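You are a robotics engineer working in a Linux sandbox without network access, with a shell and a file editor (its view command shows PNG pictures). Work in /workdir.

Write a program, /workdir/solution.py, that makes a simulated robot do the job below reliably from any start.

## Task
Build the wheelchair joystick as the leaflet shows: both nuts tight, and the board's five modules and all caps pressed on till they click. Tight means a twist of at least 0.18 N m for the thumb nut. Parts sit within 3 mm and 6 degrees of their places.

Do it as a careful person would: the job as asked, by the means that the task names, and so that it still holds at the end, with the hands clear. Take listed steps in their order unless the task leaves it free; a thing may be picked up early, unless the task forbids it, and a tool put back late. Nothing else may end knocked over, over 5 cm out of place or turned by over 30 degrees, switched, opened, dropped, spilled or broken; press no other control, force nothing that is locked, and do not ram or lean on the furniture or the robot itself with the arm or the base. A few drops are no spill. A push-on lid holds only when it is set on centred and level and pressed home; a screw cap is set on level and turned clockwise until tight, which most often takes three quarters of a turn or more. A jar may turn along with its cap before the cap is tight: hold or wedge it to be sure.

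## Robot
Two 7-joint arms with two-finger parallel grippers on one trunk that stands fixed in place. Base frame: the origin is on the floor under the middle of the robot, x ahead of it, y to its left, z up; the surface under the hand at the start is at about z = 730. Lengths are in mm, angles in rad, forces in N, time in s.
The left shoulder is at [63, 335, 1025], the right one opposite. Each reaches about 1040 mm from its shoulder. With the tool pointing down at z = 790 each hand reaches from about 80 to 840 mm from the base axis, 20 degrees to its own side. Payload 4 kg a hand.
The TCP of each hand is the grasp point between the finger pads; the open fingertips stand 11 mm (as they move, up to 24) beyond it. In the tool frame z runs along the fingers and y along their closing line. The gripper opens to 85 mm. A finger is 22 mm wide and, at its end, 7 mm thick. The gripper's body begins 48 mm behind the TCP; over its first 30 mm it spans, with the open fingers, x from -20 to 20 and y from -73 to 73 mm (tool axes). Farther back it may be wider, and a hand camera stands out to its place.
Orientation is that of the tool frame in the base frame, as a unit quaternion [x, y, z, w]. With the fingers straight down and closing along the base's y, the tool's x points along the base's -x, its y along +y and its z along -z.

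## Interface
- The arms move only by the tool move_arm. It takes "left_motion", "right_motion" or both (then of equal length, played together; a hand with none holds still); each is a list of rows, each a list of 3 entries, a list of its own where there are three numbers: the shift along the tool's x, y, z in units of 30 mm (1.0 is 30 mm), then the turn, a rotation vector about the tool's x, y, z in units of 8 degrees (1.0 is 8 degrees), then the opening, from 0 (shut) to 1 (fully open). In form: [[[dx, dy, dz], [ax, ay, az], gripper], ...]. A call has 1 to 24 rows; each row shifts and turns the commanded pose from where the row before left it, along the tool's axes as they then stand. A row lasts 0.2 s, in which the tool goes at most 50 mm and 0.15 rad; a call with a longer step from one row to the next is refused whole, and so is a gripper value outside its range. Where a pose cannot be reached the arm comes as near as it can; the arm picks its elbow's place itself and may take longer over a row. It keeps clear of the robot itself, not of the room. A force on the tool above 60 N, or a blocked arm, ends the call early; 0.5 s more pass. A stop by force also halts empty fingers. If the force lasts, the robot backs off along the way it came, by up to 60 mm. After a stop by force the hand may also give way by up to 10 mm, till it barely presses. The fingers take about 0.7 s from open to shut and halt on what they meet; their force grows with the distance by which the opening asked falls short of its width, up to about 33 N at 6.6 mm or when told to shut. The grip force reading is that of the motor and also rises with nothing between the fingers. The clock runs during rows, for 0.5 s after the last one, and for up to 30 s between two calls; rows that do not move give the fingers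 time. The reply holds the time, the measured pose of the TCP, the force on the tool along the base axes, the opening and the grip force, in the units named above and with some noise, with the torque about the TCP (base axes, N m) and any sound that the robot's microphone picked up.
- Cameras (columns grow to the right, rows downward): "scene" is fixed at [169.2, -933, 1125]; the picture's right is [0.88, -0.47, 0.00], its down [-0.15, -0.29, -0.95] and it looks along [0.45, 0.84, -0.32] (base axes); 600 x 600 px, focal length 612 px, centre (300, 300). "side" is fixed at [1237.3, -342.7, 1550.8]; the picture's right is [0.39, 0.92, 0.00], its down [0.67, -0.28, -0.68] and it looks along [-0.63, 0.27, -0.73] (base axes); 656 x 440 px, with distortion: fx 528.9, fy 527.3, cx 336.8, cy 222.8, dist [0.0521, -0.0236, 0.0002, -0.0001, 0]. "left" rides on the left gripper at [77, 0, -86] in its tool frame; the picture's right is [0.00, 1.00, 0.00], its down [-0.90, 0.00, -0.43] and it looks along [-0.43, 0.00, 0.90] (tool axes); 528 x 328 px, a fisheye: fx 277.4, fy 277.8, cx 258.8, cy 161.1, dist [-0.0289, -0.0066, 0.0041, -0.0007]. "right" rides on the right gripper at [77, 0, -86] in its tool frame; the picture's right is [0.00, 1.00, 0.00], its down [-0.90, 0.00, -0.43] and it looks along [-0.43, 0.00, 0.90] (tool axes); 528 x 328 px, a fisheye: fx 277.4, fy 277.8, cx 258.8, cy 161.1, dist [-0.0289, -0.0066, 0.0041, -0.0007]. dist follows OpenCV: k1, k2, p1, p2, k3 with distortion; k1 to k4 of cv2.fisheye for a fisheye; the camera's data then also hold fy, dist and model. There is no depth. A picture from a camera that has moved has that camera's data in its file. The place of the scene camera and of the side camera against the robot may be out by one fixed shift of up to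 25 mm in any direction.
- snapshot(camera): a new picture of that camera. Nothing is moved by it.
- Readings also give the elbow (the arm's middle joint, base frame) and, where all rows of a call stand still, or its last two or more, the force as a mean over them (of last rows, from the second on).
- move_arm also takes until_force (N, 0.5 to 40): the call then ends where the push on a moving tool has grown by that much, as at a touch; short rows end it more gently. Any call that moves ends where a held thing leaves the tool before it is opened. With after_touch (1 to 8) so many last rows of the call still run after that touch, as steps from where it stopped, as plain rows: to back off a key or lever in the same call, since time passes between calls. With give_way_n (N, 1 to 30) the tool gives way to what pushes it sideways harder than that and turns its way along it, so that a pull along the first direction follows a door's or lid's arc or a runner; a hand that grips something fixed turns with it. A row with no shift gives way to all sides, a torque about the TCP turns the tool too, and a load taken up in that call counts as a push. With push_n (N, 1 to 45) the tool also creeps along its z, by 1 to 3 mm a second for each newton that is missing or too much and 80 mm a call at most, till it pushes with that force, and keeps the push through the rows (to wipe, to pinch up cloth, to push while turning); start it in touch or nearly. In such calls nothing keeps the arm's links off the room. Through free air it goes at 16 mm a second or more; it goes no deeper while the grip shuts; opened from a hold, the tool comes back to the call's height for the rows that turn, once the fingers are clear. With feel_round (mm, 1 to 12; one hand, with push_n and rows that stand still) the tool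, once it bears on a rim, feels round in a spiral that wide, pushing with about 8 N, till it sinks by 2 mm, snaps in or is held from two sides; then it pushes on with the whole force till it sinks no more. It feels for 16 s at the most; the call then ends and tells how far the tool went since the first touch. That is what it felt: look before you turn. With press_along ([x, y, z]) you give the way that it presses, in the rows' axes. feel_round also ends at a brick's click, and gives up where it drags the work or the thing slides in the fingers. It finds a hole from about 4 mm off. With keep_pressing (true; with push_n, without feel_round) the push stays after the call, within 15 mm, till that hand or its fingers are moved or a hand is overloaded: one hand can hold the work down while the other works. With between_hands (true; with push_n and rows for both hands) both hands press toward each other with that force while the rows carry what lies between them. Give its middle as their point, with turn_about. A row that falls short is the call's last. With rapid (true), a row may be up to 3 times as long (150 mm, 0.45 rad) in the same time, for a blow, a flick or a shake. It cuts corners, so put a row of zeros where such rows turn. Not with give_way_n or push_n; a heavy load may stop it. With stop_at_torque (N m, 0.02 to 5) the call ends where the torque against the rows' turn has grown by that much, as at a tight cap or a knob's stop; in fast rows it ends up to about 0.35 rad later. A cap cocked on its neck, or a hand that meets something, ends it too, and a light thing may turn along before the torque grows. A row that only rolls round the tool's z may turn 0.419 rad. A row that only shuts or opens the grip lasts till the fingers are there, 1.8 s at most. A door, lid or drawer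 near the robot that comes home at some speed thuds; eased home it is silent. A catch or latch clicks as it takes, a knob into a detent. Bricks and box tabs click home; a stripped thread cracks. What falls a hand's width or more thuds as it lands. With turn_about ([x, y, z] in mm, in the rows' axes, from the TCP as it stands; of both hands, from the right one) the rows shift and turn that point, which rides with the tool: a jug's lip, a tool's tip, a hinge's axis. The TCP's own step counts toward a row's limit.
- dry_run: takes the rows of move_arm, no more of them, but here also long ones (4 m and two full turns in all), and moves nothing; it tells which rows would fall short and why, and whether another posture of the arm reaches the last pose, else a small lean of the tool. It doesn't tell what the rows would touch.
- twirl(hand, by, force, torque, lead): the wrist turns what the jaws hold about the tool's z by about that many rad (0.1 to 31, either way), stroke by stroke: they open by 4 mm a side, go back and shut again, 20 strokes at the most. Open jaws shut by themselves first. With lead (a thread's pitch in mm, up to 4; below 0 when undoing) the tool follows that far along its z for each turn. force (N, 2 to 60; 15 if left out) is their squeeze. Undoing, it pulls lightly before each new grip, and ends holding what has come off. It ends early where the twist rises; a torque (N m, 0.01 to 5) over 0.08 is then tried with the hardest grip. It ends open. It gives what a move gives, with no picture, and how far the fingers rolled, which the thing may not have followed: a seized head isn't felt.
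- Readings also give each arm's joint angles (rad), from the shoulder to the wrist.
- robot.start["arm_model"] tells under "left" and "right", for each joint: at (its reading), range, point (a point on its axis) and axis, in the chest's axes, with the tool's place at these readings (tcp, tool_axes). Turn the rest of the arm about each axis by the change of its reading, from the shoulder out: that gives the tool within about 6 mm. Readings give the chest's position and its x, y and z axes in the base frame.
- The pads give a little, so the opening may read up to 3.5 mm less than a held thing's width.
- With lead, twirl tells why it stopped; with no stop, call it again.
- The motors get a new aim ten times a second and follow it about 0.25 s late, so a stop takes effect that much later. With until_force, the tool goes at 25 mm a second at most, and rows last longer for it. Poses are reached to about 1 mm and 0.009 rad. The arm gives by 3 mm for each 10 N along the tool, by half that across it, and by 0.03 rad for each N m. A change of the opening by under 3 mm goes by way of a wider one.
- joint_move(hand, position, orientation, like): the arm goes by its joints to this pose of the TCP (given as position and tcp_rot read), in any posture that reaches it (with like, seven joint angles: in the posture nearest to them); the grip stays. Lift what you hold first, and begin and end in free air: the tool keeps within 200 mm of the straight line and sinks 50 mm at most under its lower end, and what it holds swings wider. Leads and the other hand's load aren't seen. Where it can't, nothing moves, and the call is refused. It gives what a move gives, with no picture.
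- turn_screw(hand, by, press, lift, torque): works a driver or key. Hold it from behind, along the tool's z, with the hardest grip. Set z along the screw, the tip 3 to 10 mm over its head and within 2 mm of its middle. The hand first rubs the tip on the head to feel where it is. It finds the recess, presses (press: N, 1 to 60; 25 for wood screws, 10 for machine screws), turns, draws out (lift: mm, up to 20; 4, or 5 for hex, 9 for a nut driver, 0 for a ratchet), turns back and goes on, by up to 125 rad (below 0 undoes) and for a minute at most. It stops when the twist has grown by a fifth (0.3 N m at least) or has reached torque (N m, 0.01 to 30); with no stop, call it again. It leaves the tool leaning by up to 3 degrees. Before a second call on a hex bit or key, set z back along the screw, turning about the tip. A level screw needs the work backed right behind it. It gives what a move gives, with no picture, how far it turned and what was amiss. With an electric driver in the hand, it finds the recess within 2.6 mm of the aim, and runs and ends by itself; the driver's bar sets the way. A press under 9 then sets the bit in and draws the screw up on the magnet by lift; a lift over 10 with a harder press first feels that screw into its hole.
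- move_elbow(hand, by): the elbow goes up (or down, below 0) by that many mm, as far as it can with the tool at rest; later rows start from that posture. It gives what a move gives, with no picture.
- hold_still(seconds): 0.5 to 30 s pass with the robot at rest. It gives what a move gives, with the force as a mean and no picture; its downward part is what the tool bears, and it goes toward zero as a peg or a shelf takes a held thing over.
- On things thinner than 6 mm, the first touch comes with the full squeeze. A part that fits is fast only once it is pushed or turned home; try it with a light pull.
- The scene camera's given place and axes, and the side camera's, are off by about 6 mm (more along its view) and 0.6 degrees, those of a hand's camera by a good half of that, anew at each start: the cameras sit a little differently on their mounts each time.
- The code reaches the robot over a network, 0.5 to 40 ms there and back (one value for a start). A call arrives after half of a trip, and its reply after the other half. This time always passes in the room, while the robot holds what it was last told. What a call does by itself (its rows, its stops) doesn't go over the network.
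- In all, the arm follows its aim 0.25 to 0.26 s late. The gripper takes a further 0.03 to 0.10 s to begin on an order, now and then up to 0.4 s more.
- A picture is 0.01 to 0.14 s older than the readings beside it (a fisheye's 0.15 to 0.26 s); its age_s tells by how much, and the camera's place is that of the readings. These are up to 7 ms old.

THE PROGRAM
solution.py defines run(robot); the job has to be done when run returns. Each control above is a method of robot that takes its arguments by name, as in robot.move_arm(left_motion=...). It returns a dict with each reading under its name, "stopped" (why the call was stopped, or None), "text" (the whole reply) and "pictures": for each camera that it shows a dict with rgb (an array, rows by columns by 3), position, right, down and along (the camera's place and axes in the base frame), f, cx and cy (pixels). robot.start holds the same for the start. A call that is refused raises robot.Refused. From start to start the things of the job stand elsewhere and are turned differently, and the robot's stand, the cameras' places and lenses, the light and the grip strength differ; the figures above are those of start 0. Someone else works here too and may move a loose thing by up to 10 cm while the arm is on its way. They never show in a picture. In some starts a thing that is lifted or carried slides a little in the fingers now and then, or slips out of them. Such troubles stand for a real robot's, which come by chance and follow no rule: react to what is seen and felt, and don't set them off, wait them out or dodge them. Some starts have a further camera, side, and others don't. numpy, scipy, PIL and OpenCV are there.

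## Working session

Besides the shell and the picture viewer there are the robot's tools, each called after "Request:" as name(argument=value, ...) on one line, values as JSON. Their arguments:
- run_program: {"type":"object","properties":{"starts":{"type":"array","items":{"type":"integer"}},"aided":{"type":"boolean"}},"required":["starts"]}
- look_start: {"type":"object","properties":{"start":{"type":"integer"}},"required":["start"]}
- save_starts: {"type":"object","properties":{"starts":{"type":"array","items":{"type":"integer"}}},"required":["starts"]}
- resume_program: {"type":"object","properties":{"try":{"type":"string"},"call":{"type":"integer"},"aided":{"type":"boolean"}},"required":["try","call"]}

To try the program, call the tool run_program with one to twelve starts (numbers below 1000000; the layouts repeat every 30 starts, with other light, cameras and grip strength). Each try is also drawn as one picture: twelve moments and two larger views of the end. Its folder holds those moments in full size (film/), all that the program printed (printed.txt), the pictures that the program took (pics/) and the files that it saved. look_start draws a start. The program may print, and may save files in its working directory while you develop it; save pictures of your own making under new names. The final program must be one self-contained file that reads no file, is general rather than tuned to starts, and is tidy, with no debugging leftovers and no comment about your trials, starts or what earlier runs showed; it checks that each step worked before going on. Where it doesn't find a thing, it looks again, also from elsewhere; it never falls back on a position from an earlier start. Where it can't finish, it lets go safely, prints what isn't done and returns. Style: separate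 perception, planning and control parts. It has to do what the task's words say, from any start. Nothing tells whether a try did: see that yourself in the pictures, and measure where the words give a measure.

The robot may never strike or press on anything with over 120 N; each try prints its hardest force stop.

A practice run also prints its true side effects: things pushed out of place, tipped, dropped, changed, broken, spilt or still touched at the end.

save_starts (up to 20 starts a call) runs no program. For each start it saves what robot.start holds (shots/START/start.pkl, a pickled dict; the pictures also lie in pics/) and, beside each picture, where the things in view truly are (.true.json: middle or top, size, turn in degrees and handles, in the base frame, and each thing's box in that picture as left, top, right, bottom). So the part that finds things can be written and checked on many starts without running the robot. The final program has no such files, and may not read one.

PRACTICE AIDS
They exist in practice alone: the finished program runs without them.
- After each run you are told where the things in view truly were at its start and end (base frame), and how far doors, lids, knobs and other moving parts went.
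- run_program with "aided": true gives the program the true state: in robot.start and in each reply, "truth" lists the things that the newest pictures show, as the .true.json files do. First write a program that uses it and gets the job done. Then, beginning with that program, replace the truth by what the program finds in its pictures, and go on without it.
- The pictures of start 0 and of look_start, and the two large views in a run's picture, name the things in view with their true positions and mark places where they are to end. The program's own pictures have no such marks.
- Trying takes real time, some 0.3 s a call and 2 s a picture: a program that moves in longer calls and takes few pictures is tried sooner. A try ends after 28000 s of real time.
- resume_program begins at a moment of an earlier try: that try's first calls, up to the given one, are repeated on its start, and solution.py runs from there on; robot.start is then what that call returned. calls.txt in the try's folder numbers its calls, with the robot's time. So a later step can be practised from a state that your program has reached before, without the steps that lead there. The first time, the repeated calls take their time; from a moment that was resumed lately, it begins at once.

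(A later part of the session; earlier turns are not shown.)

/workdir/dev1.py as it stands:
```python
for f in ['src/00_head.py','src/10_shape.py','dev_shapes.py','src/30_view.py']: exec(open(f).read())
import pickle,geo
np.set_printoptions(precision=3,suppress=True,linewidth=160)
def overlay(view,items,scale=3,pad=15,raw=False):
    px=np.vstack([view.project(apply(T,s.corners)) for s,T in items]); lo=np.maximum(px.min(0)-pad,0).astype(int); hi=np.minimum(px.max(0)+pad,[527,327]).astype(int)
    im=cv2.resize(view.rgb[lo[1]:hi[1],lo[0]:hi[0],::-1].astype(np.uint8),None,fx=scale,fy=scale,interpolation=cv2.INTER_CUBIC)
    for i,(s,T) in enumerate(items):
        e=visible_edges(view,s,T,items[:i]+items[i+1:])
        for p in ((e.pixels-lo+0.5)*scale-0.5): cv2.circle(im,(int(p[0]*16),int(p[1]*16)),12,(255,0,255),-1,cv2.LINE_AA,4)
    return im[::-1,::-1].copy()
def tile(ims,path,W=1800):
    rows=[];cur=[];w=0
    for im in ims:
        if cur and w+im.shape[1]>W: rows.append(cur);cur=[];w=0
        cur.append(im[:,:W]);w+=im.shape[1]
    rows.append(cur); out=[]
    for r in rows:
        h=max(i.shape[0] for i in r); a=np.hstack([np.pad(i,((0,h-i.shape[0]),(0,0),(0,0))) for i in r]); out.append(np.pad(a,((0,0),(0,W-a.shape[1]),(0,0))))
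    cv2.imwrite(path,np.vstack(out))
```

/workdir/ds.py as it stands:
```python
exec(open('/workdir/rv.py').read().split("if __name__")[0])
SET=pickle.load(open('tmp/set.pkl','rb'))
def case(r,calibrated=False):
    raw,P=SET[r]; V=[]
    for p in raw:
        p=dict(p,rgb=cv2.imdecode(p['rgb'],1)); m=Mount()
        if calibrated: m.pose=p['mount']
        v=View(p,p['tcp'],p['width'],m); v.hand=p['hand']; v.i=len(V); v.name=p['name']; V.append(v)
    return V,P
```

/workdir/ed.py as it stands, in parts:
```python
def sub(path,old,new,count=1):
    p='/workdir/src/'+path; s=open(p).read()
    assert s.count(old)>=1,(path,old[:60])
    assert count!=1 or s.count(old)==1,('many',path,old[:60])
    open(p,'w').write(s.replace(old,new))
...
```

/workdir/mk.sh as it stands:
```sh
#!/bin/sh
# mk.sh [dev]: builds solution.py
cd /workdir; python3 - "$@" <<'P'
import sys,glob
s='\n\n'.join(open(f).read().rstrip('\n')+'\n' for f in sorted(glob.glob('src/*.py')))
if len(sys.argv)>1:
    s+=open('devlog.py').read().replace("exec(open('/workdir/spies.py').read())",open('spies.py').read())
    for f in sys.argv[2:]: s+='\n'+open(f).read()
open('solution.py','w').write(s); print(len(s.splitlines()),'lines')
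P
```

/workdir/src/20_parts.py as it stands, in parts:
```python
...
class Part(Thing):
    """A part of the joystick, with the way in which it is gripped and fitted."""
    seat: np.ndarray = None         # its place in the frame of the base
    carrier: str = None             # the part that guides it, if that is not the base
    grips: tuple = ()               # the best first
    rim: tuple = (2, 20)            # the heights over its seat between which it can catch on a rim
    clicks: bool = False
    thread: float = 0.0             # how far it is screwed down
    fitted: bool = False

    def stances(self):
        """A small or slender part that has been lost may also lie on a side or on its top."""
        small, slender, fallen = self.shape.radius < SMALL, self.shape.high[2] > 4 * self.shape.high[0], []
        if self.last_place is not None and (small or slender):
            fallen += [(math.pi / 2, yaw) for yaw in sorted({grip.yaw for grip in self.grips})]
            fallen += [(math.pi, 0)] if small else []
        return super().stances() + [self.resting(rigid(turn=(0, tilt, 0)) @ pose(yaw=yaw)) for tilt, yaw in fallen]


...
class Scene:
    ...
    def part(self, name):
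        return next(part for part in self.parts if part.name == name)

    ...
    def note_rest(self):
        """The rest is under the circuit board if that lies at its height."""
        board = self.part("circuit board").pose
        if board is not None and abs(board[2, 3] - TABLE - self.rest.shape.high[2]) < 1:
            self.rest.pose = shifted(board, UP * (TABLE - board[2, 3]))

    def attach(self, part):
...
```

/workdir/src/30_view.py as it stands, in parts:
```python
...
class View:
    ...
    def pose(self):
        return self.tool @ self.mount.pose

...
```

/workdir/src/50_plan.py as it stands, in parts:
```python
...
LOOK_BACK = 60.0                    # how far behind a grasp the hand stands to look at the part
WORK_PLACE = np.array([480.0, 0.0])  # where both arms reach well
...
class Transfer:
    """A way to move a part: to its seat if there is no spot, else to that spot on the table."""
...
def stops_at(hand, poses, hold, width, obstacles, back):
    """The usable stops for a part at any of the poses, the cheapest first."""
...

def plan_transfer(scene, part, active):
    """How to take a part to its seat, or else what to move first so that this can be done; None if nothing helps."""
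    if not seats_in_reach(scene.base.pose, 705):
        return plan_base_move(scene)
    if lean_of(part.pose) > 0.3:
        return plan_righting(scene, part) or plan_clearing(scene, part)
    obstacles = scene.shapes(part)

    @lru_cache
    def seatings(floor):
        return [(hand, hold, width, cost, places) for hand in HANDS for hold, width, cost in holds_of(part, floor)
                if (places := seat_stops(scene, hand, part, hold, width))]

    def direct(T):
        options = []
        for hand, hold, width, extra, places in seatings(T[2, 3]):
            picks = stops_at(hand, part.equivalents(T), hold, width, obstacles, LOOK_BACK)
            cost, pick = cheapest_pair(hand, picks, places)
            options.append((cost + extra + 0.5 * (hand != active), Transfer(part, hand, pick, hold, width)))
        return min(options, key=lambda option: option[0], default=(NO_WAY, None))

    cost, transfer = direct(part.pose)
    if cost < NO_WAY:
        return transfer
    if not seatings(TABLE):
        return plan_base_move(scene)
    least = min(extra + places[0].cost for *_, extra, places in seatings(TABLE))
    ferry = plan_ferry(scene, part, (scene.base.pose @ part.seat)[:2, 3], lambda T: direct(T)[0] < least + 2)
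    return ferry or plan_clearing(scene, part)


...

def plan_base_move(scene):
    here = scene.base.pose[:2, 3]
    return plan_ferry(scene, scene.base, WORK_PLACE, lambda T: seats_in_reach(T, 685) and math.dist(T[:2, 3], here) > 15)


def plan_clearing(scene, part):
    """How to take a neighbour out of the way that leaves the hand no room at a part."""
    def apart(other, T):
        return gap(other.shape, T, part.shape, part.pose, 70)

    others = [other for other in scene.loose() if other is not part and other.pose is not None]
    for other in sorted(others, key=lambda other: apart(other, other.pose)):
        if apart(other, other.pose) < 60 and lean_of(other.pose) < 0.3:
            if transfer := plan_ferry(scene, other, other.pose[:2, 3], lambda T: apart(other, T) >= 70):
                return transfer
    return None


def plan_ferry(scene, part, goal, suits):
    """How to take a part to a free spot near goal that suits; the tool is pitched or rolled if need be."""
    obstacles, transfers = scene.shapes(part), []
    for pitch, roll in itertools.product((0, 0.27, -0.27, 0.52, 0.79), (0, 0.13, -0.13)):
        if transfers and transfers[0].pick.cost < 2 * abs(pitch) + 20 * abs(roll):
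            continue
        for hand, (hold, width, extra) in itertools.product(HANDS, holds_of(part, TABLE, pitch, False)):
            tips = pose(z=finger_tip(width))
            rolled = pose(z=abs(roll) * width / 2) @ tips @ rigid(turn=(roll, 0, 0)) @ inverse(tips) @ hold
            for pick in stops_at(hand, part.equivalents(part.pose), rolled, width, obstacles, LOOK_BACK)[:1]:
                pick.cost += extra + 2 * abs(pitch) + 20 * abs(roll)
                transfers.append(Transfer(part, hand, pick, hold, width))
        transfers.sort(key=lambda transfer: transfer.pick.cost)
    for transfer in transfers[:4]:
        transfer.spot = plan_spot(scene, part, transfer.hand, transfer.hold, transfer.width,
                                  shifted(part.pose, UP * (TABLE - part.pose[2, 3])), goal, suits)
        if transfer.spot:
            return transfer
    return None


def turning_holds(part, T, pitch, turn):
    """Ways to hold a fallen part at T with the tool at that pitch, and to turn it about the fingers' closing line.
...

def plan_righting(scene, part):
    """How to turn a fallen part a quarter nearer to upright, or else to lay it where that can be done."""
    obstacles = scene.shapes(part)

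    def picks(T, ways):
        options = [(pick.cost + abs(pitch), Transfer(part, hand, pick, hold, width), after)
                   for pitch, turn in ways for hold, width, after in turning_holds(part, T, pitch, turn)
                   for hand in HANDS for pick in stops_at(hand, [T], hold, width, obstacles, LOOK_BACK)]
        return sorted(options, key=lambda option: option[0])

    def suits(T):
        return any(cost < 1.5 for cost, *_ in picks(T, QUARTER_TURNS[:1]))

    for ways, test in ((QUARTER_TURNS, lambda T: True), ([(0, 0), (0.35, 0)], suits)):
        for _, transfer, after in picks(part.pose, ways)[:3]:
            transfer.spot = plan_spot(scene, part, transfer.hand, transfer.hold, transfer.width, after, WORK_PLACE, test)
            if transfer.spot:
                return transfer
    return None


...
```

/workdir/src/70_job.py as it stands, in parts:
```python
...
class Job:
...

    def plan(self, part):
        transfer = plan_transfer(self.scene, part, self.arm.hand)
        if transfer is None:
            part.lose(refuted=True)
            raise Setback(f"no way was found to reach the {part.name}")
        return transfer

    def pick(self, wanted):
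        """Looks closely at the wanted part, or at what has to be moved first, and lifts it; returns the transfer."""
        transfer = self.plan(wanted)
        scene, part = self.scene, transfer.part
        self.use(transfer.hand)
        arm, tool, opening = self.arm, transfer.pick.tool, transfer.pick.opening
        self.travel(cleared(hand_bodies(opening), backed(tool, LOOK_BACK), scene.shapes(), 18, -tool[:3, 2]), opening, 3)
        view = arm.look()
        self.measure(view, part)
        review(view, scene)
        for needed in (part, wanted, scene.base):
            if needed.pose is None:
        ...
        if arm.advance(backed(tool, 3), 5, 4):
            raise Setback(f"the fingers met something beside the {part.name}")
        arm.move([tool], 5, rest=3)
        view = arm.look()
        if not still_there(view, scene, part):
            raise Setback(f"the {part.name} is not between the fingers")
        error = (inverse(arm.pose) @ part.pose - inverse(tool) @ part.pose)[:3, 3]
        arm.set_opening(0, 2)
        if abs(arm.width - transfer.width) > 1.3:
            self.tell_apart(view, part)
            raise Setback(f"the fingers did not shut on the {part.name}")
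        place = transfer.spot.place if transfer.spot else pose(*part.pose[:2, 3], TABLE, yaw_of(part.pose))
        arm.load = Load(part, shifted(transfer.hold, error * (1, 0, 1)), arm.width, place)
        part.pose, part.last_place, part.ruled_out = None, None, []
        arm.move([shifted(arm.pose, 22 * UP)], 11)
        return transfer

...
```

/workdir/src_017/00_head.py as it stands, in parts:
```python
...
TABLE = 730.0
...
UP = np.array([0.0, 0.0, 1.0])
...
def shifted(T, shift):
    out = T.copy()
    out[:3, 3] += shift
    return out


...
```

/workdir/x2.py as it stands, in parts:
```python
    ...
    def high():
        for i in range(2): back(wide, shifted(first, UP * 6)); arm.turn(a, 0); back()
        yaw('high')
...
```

```bash
cd /workdir && cat > e1.py <<'E'
from ed import *
sub('20_parts.py','''        """The rest is under the circuit board if that lies at its height."""
        board = self.part("circuit board").pose
        if board is not None and abs(board[2, 3] - TABLE - self.rest.shape.high[2]) < 1:
            self.rest.pose = shifted(board, UP * (TABLE - board[2, 3]))
''','''        """The rest is under the circuit board if that lies at its height and has not been lifted yet."""
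        board, height = self.part("circuit board"), self.rest.shape.high[2]
        if board.pose is not None and not board.lifted and abs(board.pose[2, 3] - TABLE - height) < 1:
            self.rest.pose = shifted(board.pose, -UP * height)
''')
sub('20_parts.py','''    fitted: bool = False
''','''    lifted: bool = False
    fitted: bool = False
''')
sub('70_job.py','part.pose, part.last_place, part.ruled_out = None, None, []','part.pose, part.last_place, part.ruled_out, part.lifted = None, None, [], True')
sub('70_job.py','''        if abs(arm.width - transfer.width) > 1.3:''','''        if not -1.3 < arm.width - transfer.width < 1.3 + 18 * abs(tool[2, 1]):''')
sub('70_job.py','shifted(transfer.hold, error * (1, 0, 1)), arm.width, place)','shifted(transfer.hold, error * (1, 0, 1)), min(arm.width, transfer.width + 1), place)')
# hand loyalty
sub('70_job.py','''    def plan(self, part):
        transfer = plan_transfer(self.scene, part, self.arm.hand)''','''    def plan(self, part, change_cost):
        transfer = plan_transfer(self.scene, part, {hand: change_cost * (hand != self.arm.hand) for hand in HANDS})''')
sub('70_job.py','''        transfer = self.plan(wanted)
        scene, part''','''        transfer = self.plan(wanted, 0.5)
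        scene, part''')
sub('70_job.py','''        transfer = self.plan(wanted)
        if transfer.hand''','''        transfer = self.plan(wanted, 3)
        if transfer.hand''')
sub('50_plan.py','''def plan_transfer(scene, part, active):
    """How to take a part to its seat, or else what to move first so that this can be done; None if nothing helps."""
''','''def plan_transfer(scene, part, handicaps):
    """How to take a part to its seat, or else what to move first so that this can be done; None if nothing helps.

    handicaps tells for each hand what its use adds to the cost.
    """
''')
sub('50_plan.py','return plan_base_move(scene)','return plan_base_move(scene, handicaps)',2)
sub('50_plan.py','plan_righting(scene, part) or plan_clearing(scene, part)','plan_righting(scene, part, handicaps) or plan_clearing(scene, part, handicaps)')
sub('50_plan.py','cost + extra + 0.5 * (hand != active), Transfer','cost + extra + handicaps[hand], Transfer')
sub('50_plan.py','def direct(T):','def direct(T, handicaps):')
sub('50_plan.py','direct(part.pose)','direct(part.pose, handicaps)')
sub('50_plan.py','''    ferry = plan_ferry(scene, part, (scene.base.pose @ part.seat)[:2, 3], lambda T: direct(T)[0] < least + 2)
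    return ferry or plan_clearing(scene, part)''','''    ferry = plan_ferry(scene, part, handicaps, (scene.base.pose @ part.seat)[:2, 3],
                       lambda T: direct(T, dict.fromkeys(HANDS, 0))[0] < least + 1.7)
    return ferry or plan_clearing(scene, part, handicaps)''')
sub('50_plan.py','def plan_base_move(scene):','def plan_base_move(scene, handicaps):')
sub('50_plan.py','''plan_ferry(scene, scene.base, WORK_PLACE, lambda T: seats''','''plan_ferry(scene, scene.base, handicaps, WORK_PLACE,
                      lambda T: seats''')
sub('50_plan.py','def plan_clearing(scene, part):','def plan_clearing(scene, part, handicaps):')
sub('50_plan.py','plan_ferry(scene, other, other.pose','plan_ferry(scene, other, handicaps, other.pose')
sub('50_plan.py','def plan_ferry(scene, part, goal, suits):','def plan_ferry(scene, part, handicaps, goal, suits):')
sub('50_plan.py','pick.cost += extra + 2 * abs(pitch)','pick.cost += extra + handicaps[hand] + 2 * abs(pitch)')
sub('50_plan.py','def plan_righting(scene, part):','def plan_righting(scene, part, handicaps):')
sub('50_plan.py','''        for _, transfer, after in picks(part.pose, ways)[:3]:''','''        options = sorted(picks(part.pose, ways), key=lambda option: option[0] + handicaps[option[1].hand])
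        for _, transfer, after in options[:3]:''')
sub('50_plan.py','''        options = [(pick.cost + abs(pitch), Transfer(part, hand, pick, hold, width), after)
                   for pitch, turn in ways for hold, width, after in turning_holds(part, T, pitch, turn)
                   for hand in HANDS for pick in stops_at(hand, [T], hold, width, obstacles, LOOK_BACK)]
        return sorted(options, key=lambda option: option[0])
''','''        return [(pick.cost + abs(pitch), Transfer(part, hand, pick, hold, width), after)
                for pitch, turn in ways for hold, width, after in turning_holds(part, T, pitch, turn)
                for hand in HANDS for pick in stops_at(hand, [T], hold, width, obstacles, LOOK_BACK)]
''')
E
python3 e1.py; grep -n "plan_transfer\|plan_ferry\|plan_righting" *.py | grep -v "^solution\|^e1" | cut -c1-150; for f in runs/*/log.txt; do awk -v f=$f '/set_opening/ && /pick/ {split($2,a,"t"); t0=a[2]; n0=$1} /^#/ {last=$0; split($2,b,"t"); t=b[2]} /\*\*\*.*(slipped|shifted)/ {print f, "dt", t-t0, $0; print "      ", substr(last,1,200)}' $f; done | cut -c1-230
```

```text
spies.py:6:_spy('plan_transfer', lambda t, scene, part, a: part.name + (' none' if t is None else ' %s cost %.1f open %.1f %s' % (t.hand, t.pick.cost,
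runs/012_start3/log.txt dt 3 *** Setback: the circuit board slipped out of the fingers.
       #128 t260 r fit.seat.aim.travel.move r12  p[575.5 -5.1 776.6] y-1.68 w0.0 F[2.1 -2.3 -0.5] Tz-0.03 STOP stopped in row 7 (right hand): the held thing left the tool; the commanded pose is now the measu
runs/013_start3/log.txt dt 29 *** Setback: the red cap slipped out of the fingers.
       #568 t1104 r fit.seat.feel_in r2 push_n=8 feel_round=5 p[655.2 -100.5 802.3] e[-8.9 8.7 0.9] y-1.62 w12.4 F[-0.5 -0.7 7.7] Tz-0.04  
runs/016_start12/log.txt dt 4 *** Setback: the cover slipped out of the fingers.
       #196 t365 l fit.seat.aim.travel.move r22  p[708.8 170.3 861.5] y-2.39 w0.0 F[0.5 0.2 -1.0] Tz-0.03 STOP stopped in row 11 (left hand): the held thing left the tool; the commanded pose is now the measu
runs/018_start62/log.txt dt 2 *** Setback: the cover slipped out of the fingers.
       #290 t586 r pick.move.<genexpr> r3  p[586.3 55.7 791.7] e[0.5 -0.5 3.9] y-2.52 w0.0 F[-0.6 -0.1 6.2] Tz0.01  
runs/018_start63/log.txt dt 6 *** Setback: the red cap shifted in the fingers.
       #501 t1117 r fit.seat.aim.travel.move.<genexpr> r16  p[666.2 -82.8 846.0] e[-1.1 0.7 0.6] y1.51 w15.2 F[0.3 -0.2 -0.1] Tz0.00  
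runs/018_start63/log.txt dt 5 *** Setback: the gaiter shifted in the fingers.
       #581 t1268 r fit.seat.aim.travel.move.<genexpr> r15  p[579.3 -6.1 828.1] e[1.3 1.1 -2.8] y1.76 w19.4 F[-0.2 -0.0 0.3] Tz0.03  
runs/018_start67/log.txt dt 1 *** Setback: the cover shifted in the fingers.
       #269 t553 l pick.move.<genexpr> r3  p[689.4 191.5 789.9] e[-0.1 0.1 1.1] y1.61 w49.8 F[-0.2 -0.4 0.9] Tz0.03  
runs/018_start67/log.txt dt 2 *** Setback: the cover slipped out of the fingers.
       #270 t554 l recover.withdraw.move.<genexpr> r4  p[689.4 190.8 791.9] e[0.0 -0.7 -13.0] y1.61 w0.0 F[-1.1 -0.2 1.6] Tz-0.02 STOP stopped in row 2 (left hand): the held thing left the tool; the commande
runs/018_start67/log.txt dt 4 *** Setback: the blue cap slipped out of the fingers.
       #459 t1024 r set_down.travel.move.<genexpr> r19  p[699.0 -313.2 794.7] y-2.97 w0.0 F[1.0 1.0 -0.4] Tz-0.04 STOP stopped in row 8 (right hand): the held thing left the tool; the commanded pose is now t
runs/018_start67/log.txt dt 3 *** Setback: the handle slipped out of the fingers.
       #621 t1335 r fit.seat.aim.travel.move.<genexpr> r21  p[520.2 -341.5 795.6] y-3.04 w0.1 F[0.6 2.5 1.1] Tz0.00 STOP stopped in row 8 (right hand): the held thing left the tool; the commanded pose is now
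runs/018_start67/log.txt dt 6 *** Setback: the handle cap shifted in the fingers.
       #656 t1390 r fit.seat.aim.travel.move.<genexpr> r17  p[579.4 -51.9 902.4] e[0.0 -0.0 -0.1] y-2.98 w17.5 F[0.2 0.1 0.1] Tz-0.01  
runs/018_start77/log.txt dt 5 *** Setback: the circuit board slipped out of the fingers.
       #122 t281 r fit.seat.aim.travel.move.<genexpr> r19  p[600.7 -247.5 875.0] y2.82 w0.2 F[-0.3 -0.3 -2.9] Tz0.00 STOP stopped in row 14 (right hand): the held thing left the tool; the commanded pose is n
runs/018_start81/log.txt dt 4 *** Setback: the stick unit slipped out of the fingers.
       #35 t101 l fit.seat.aim.travel.move.<genexpr> r14  p[572.7 226.1 874.5] y1.96 w0.0 F[-1.1 -1.7 -0.3] Tz-0.02 STOP stopped in row 9 (left hand): the held thing left the tool; the commanded pose is now 
runs/018_start81/log.txt dt 4 *** Setback: the handle slipped out of the fingers.
       #610 t1296 l fit.seat.aim.travel.move.<genexpr> r14  p[609.8 48.1 845.6] y-2.96 w0.0 F[1.4 1.2 0.1] Tz0.02 STOP stopped in row 10 (left hand): the held thing left the tool; the commanded pose is now t
```

```bash
cd /workdir && export OMP_NUM_THREADS=1 OPENBLAS_NUM_THREADS=1; cat t35.py; cat dev.py; (timeout 560 python3 t40.py survey 018_60 018_62 018_63 018_77 018_82 016_14 015_10 > tmp/o1.txt 2>&1 &) ; timeout 500 python3 t35.py 0 2 3 7 17 18 21 22 6 27 | cut -c1-250; cat tmp/o1.txt
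```

```text
exec(open('dev.py').read())
L=pickle.load(open('tmp/layouts30.pkl','rb'))
class J(Job):
    def __init__(s): s.scene=Scene(); s.arm=type('A',(),dict(hand='right'))()
def scene_for(n):
    j=J(); sc=j.scene
    for p in sc.parts+[sc.rest,sc.leaflet]: p.pose=L[n][p.name].copy()
    sc.area=cv2.convexHull(np.float32([p.pose[:2,3] for p in sc.parts])); return j
if __name__=='__main__' and sys.argv[0]=='t35.py':
  for n in map(int,sys.argv[1:]):
    j=scene_for(n); sc=j.scene; out=[]; t0=time.time()
    for p in sc.parts[1:]:
        for k in range(5):
            try: t=j.plan(p)
            except Setback: out.append('NOWAY %s %s'%(p.name,p.pose[:2,3].round())); break
            j.arm.hand=t.hand
            if t.spot is None:
                if t.pick.cost>3: out.append('dear %s %.1f'%(p.name,t.pick.cost))
                break
            if t.part is not p and k: out.append('LOOP %s %s %.2f'%(p.name,p.pose[:2,3].round(),yaw_of(p.pose))); break
            out.append('%s%s'%(t.part.name,'(%.1f)'%t.pick.cost if t.pick.cost>3 else '')); t.part.pose=t.spot.place
        sc.attach(p)
    print(n,'%.0fs'%(time.time()-t0),out,flush=True)
import glob as _g
for f in sorted(_g.glob('/workdir/src/*.py')): exec(compile(open(f).read(),f,'exec'))
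import pickle,geo,time,sys
np.set_printoptions(precision=3,suppress=True,linewidth=160)
_s=open('/workdir/dev1.py').read(); exec(_s[_s.index('def overlay'):])
NAMES={'joystick base':'base','joystick cover':'cover','plug-in fuse':'fuse','stick gaiter':'gaiter','goalpost handle':'handle'}
def tpose(t): return pose(*t['centre'][:2],t['foot_top_z'][0],np.radians(t['yaw']))
def allpx(v): 
    U,V=np.meshgrid(np.arange(528.),np.arange(328.)); return np.stack([U,V],-1)
def draw(v,scene):
    px=allpx(v); d,c,o=render(scene,v.eye,v.rays(px.reshape(-1,2))); return c.reshape(328,528,3),o.reshape(328,528)Traceback (most recent call last):
  File "/workdir/t35.py", line 14, in <module>
    try: t=j.plan(p)
           ~~~~~~^^^
TypeError: Job.plan() missing 1 required positional argument: 'change_cost'
```

```bash
cd /workdir && export OMP_NUM_THREADS=1 OPENBLAS_NUM_THREADS=1; sed -i 's/j.plan(p)/j.plan(p,0.5)/' t35.py; timeout 560 python3 t35.py 0 2 3 7 17 18 21 22 6 27 | cut -c1-250; cat tmp/o1.txt
```

```text
0 45s ['base', 'circuit board', 'buzzer', 'fuse', 'radio module', 'cover', 'red cap', 'yellow cap', 'gaiter']
2 34s ['centring cone', 'circuit board', 'fuse', 'radio module', 'relay', 'cover', 'green cap', 'yellow cap']
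3 60s ['circuit board', 'buzzer', 'radio module', 'display', 'relay', 'cover', 'second thumb nut', 'gaiter ring', 'handle(3.1)']
7 42s ['circuit board', 'fuse', 'radio module', 'display', 'cover', 'first thumb nut', 'yellow cap']
17 33s ['base', 'centring cone', 'circuit board', 'buzzer', 'cover', 'green cap', 'handle cap']
18 32s ['base', 'cover(3.6)', 'handle']
21 41s ['display', 'relay', 'gaiter', 'handle', 'handle cap']
22 49s ['circuit board', 'buzzer', 'radio module', 'display', 'relay', 'cover', 'second thumb nut', 'green cap', 'yellow cap']
6 49s ['buzzer', 'radio module', 'relay', 'blue cap', 'red cap', 'yellow cap']
27 29s ['centring cone', 'cover', 'red cap', 'gaiter ring']
018_60 cpu 51 ['radio module MISSING']
018_62 cpu 48 []
018_63 cpu 47 []
018_77 cpu 50 []
018_82 cpu 46 []
016_14 cpu 46 []
015_10 cpu 49 []
```

```bash
cd /workdir && ./mk.sh dev && python3 -c "import ast;ast.parse(open('solution.py').read())" && cp -r src src_019
```

```text
2106 lines
```

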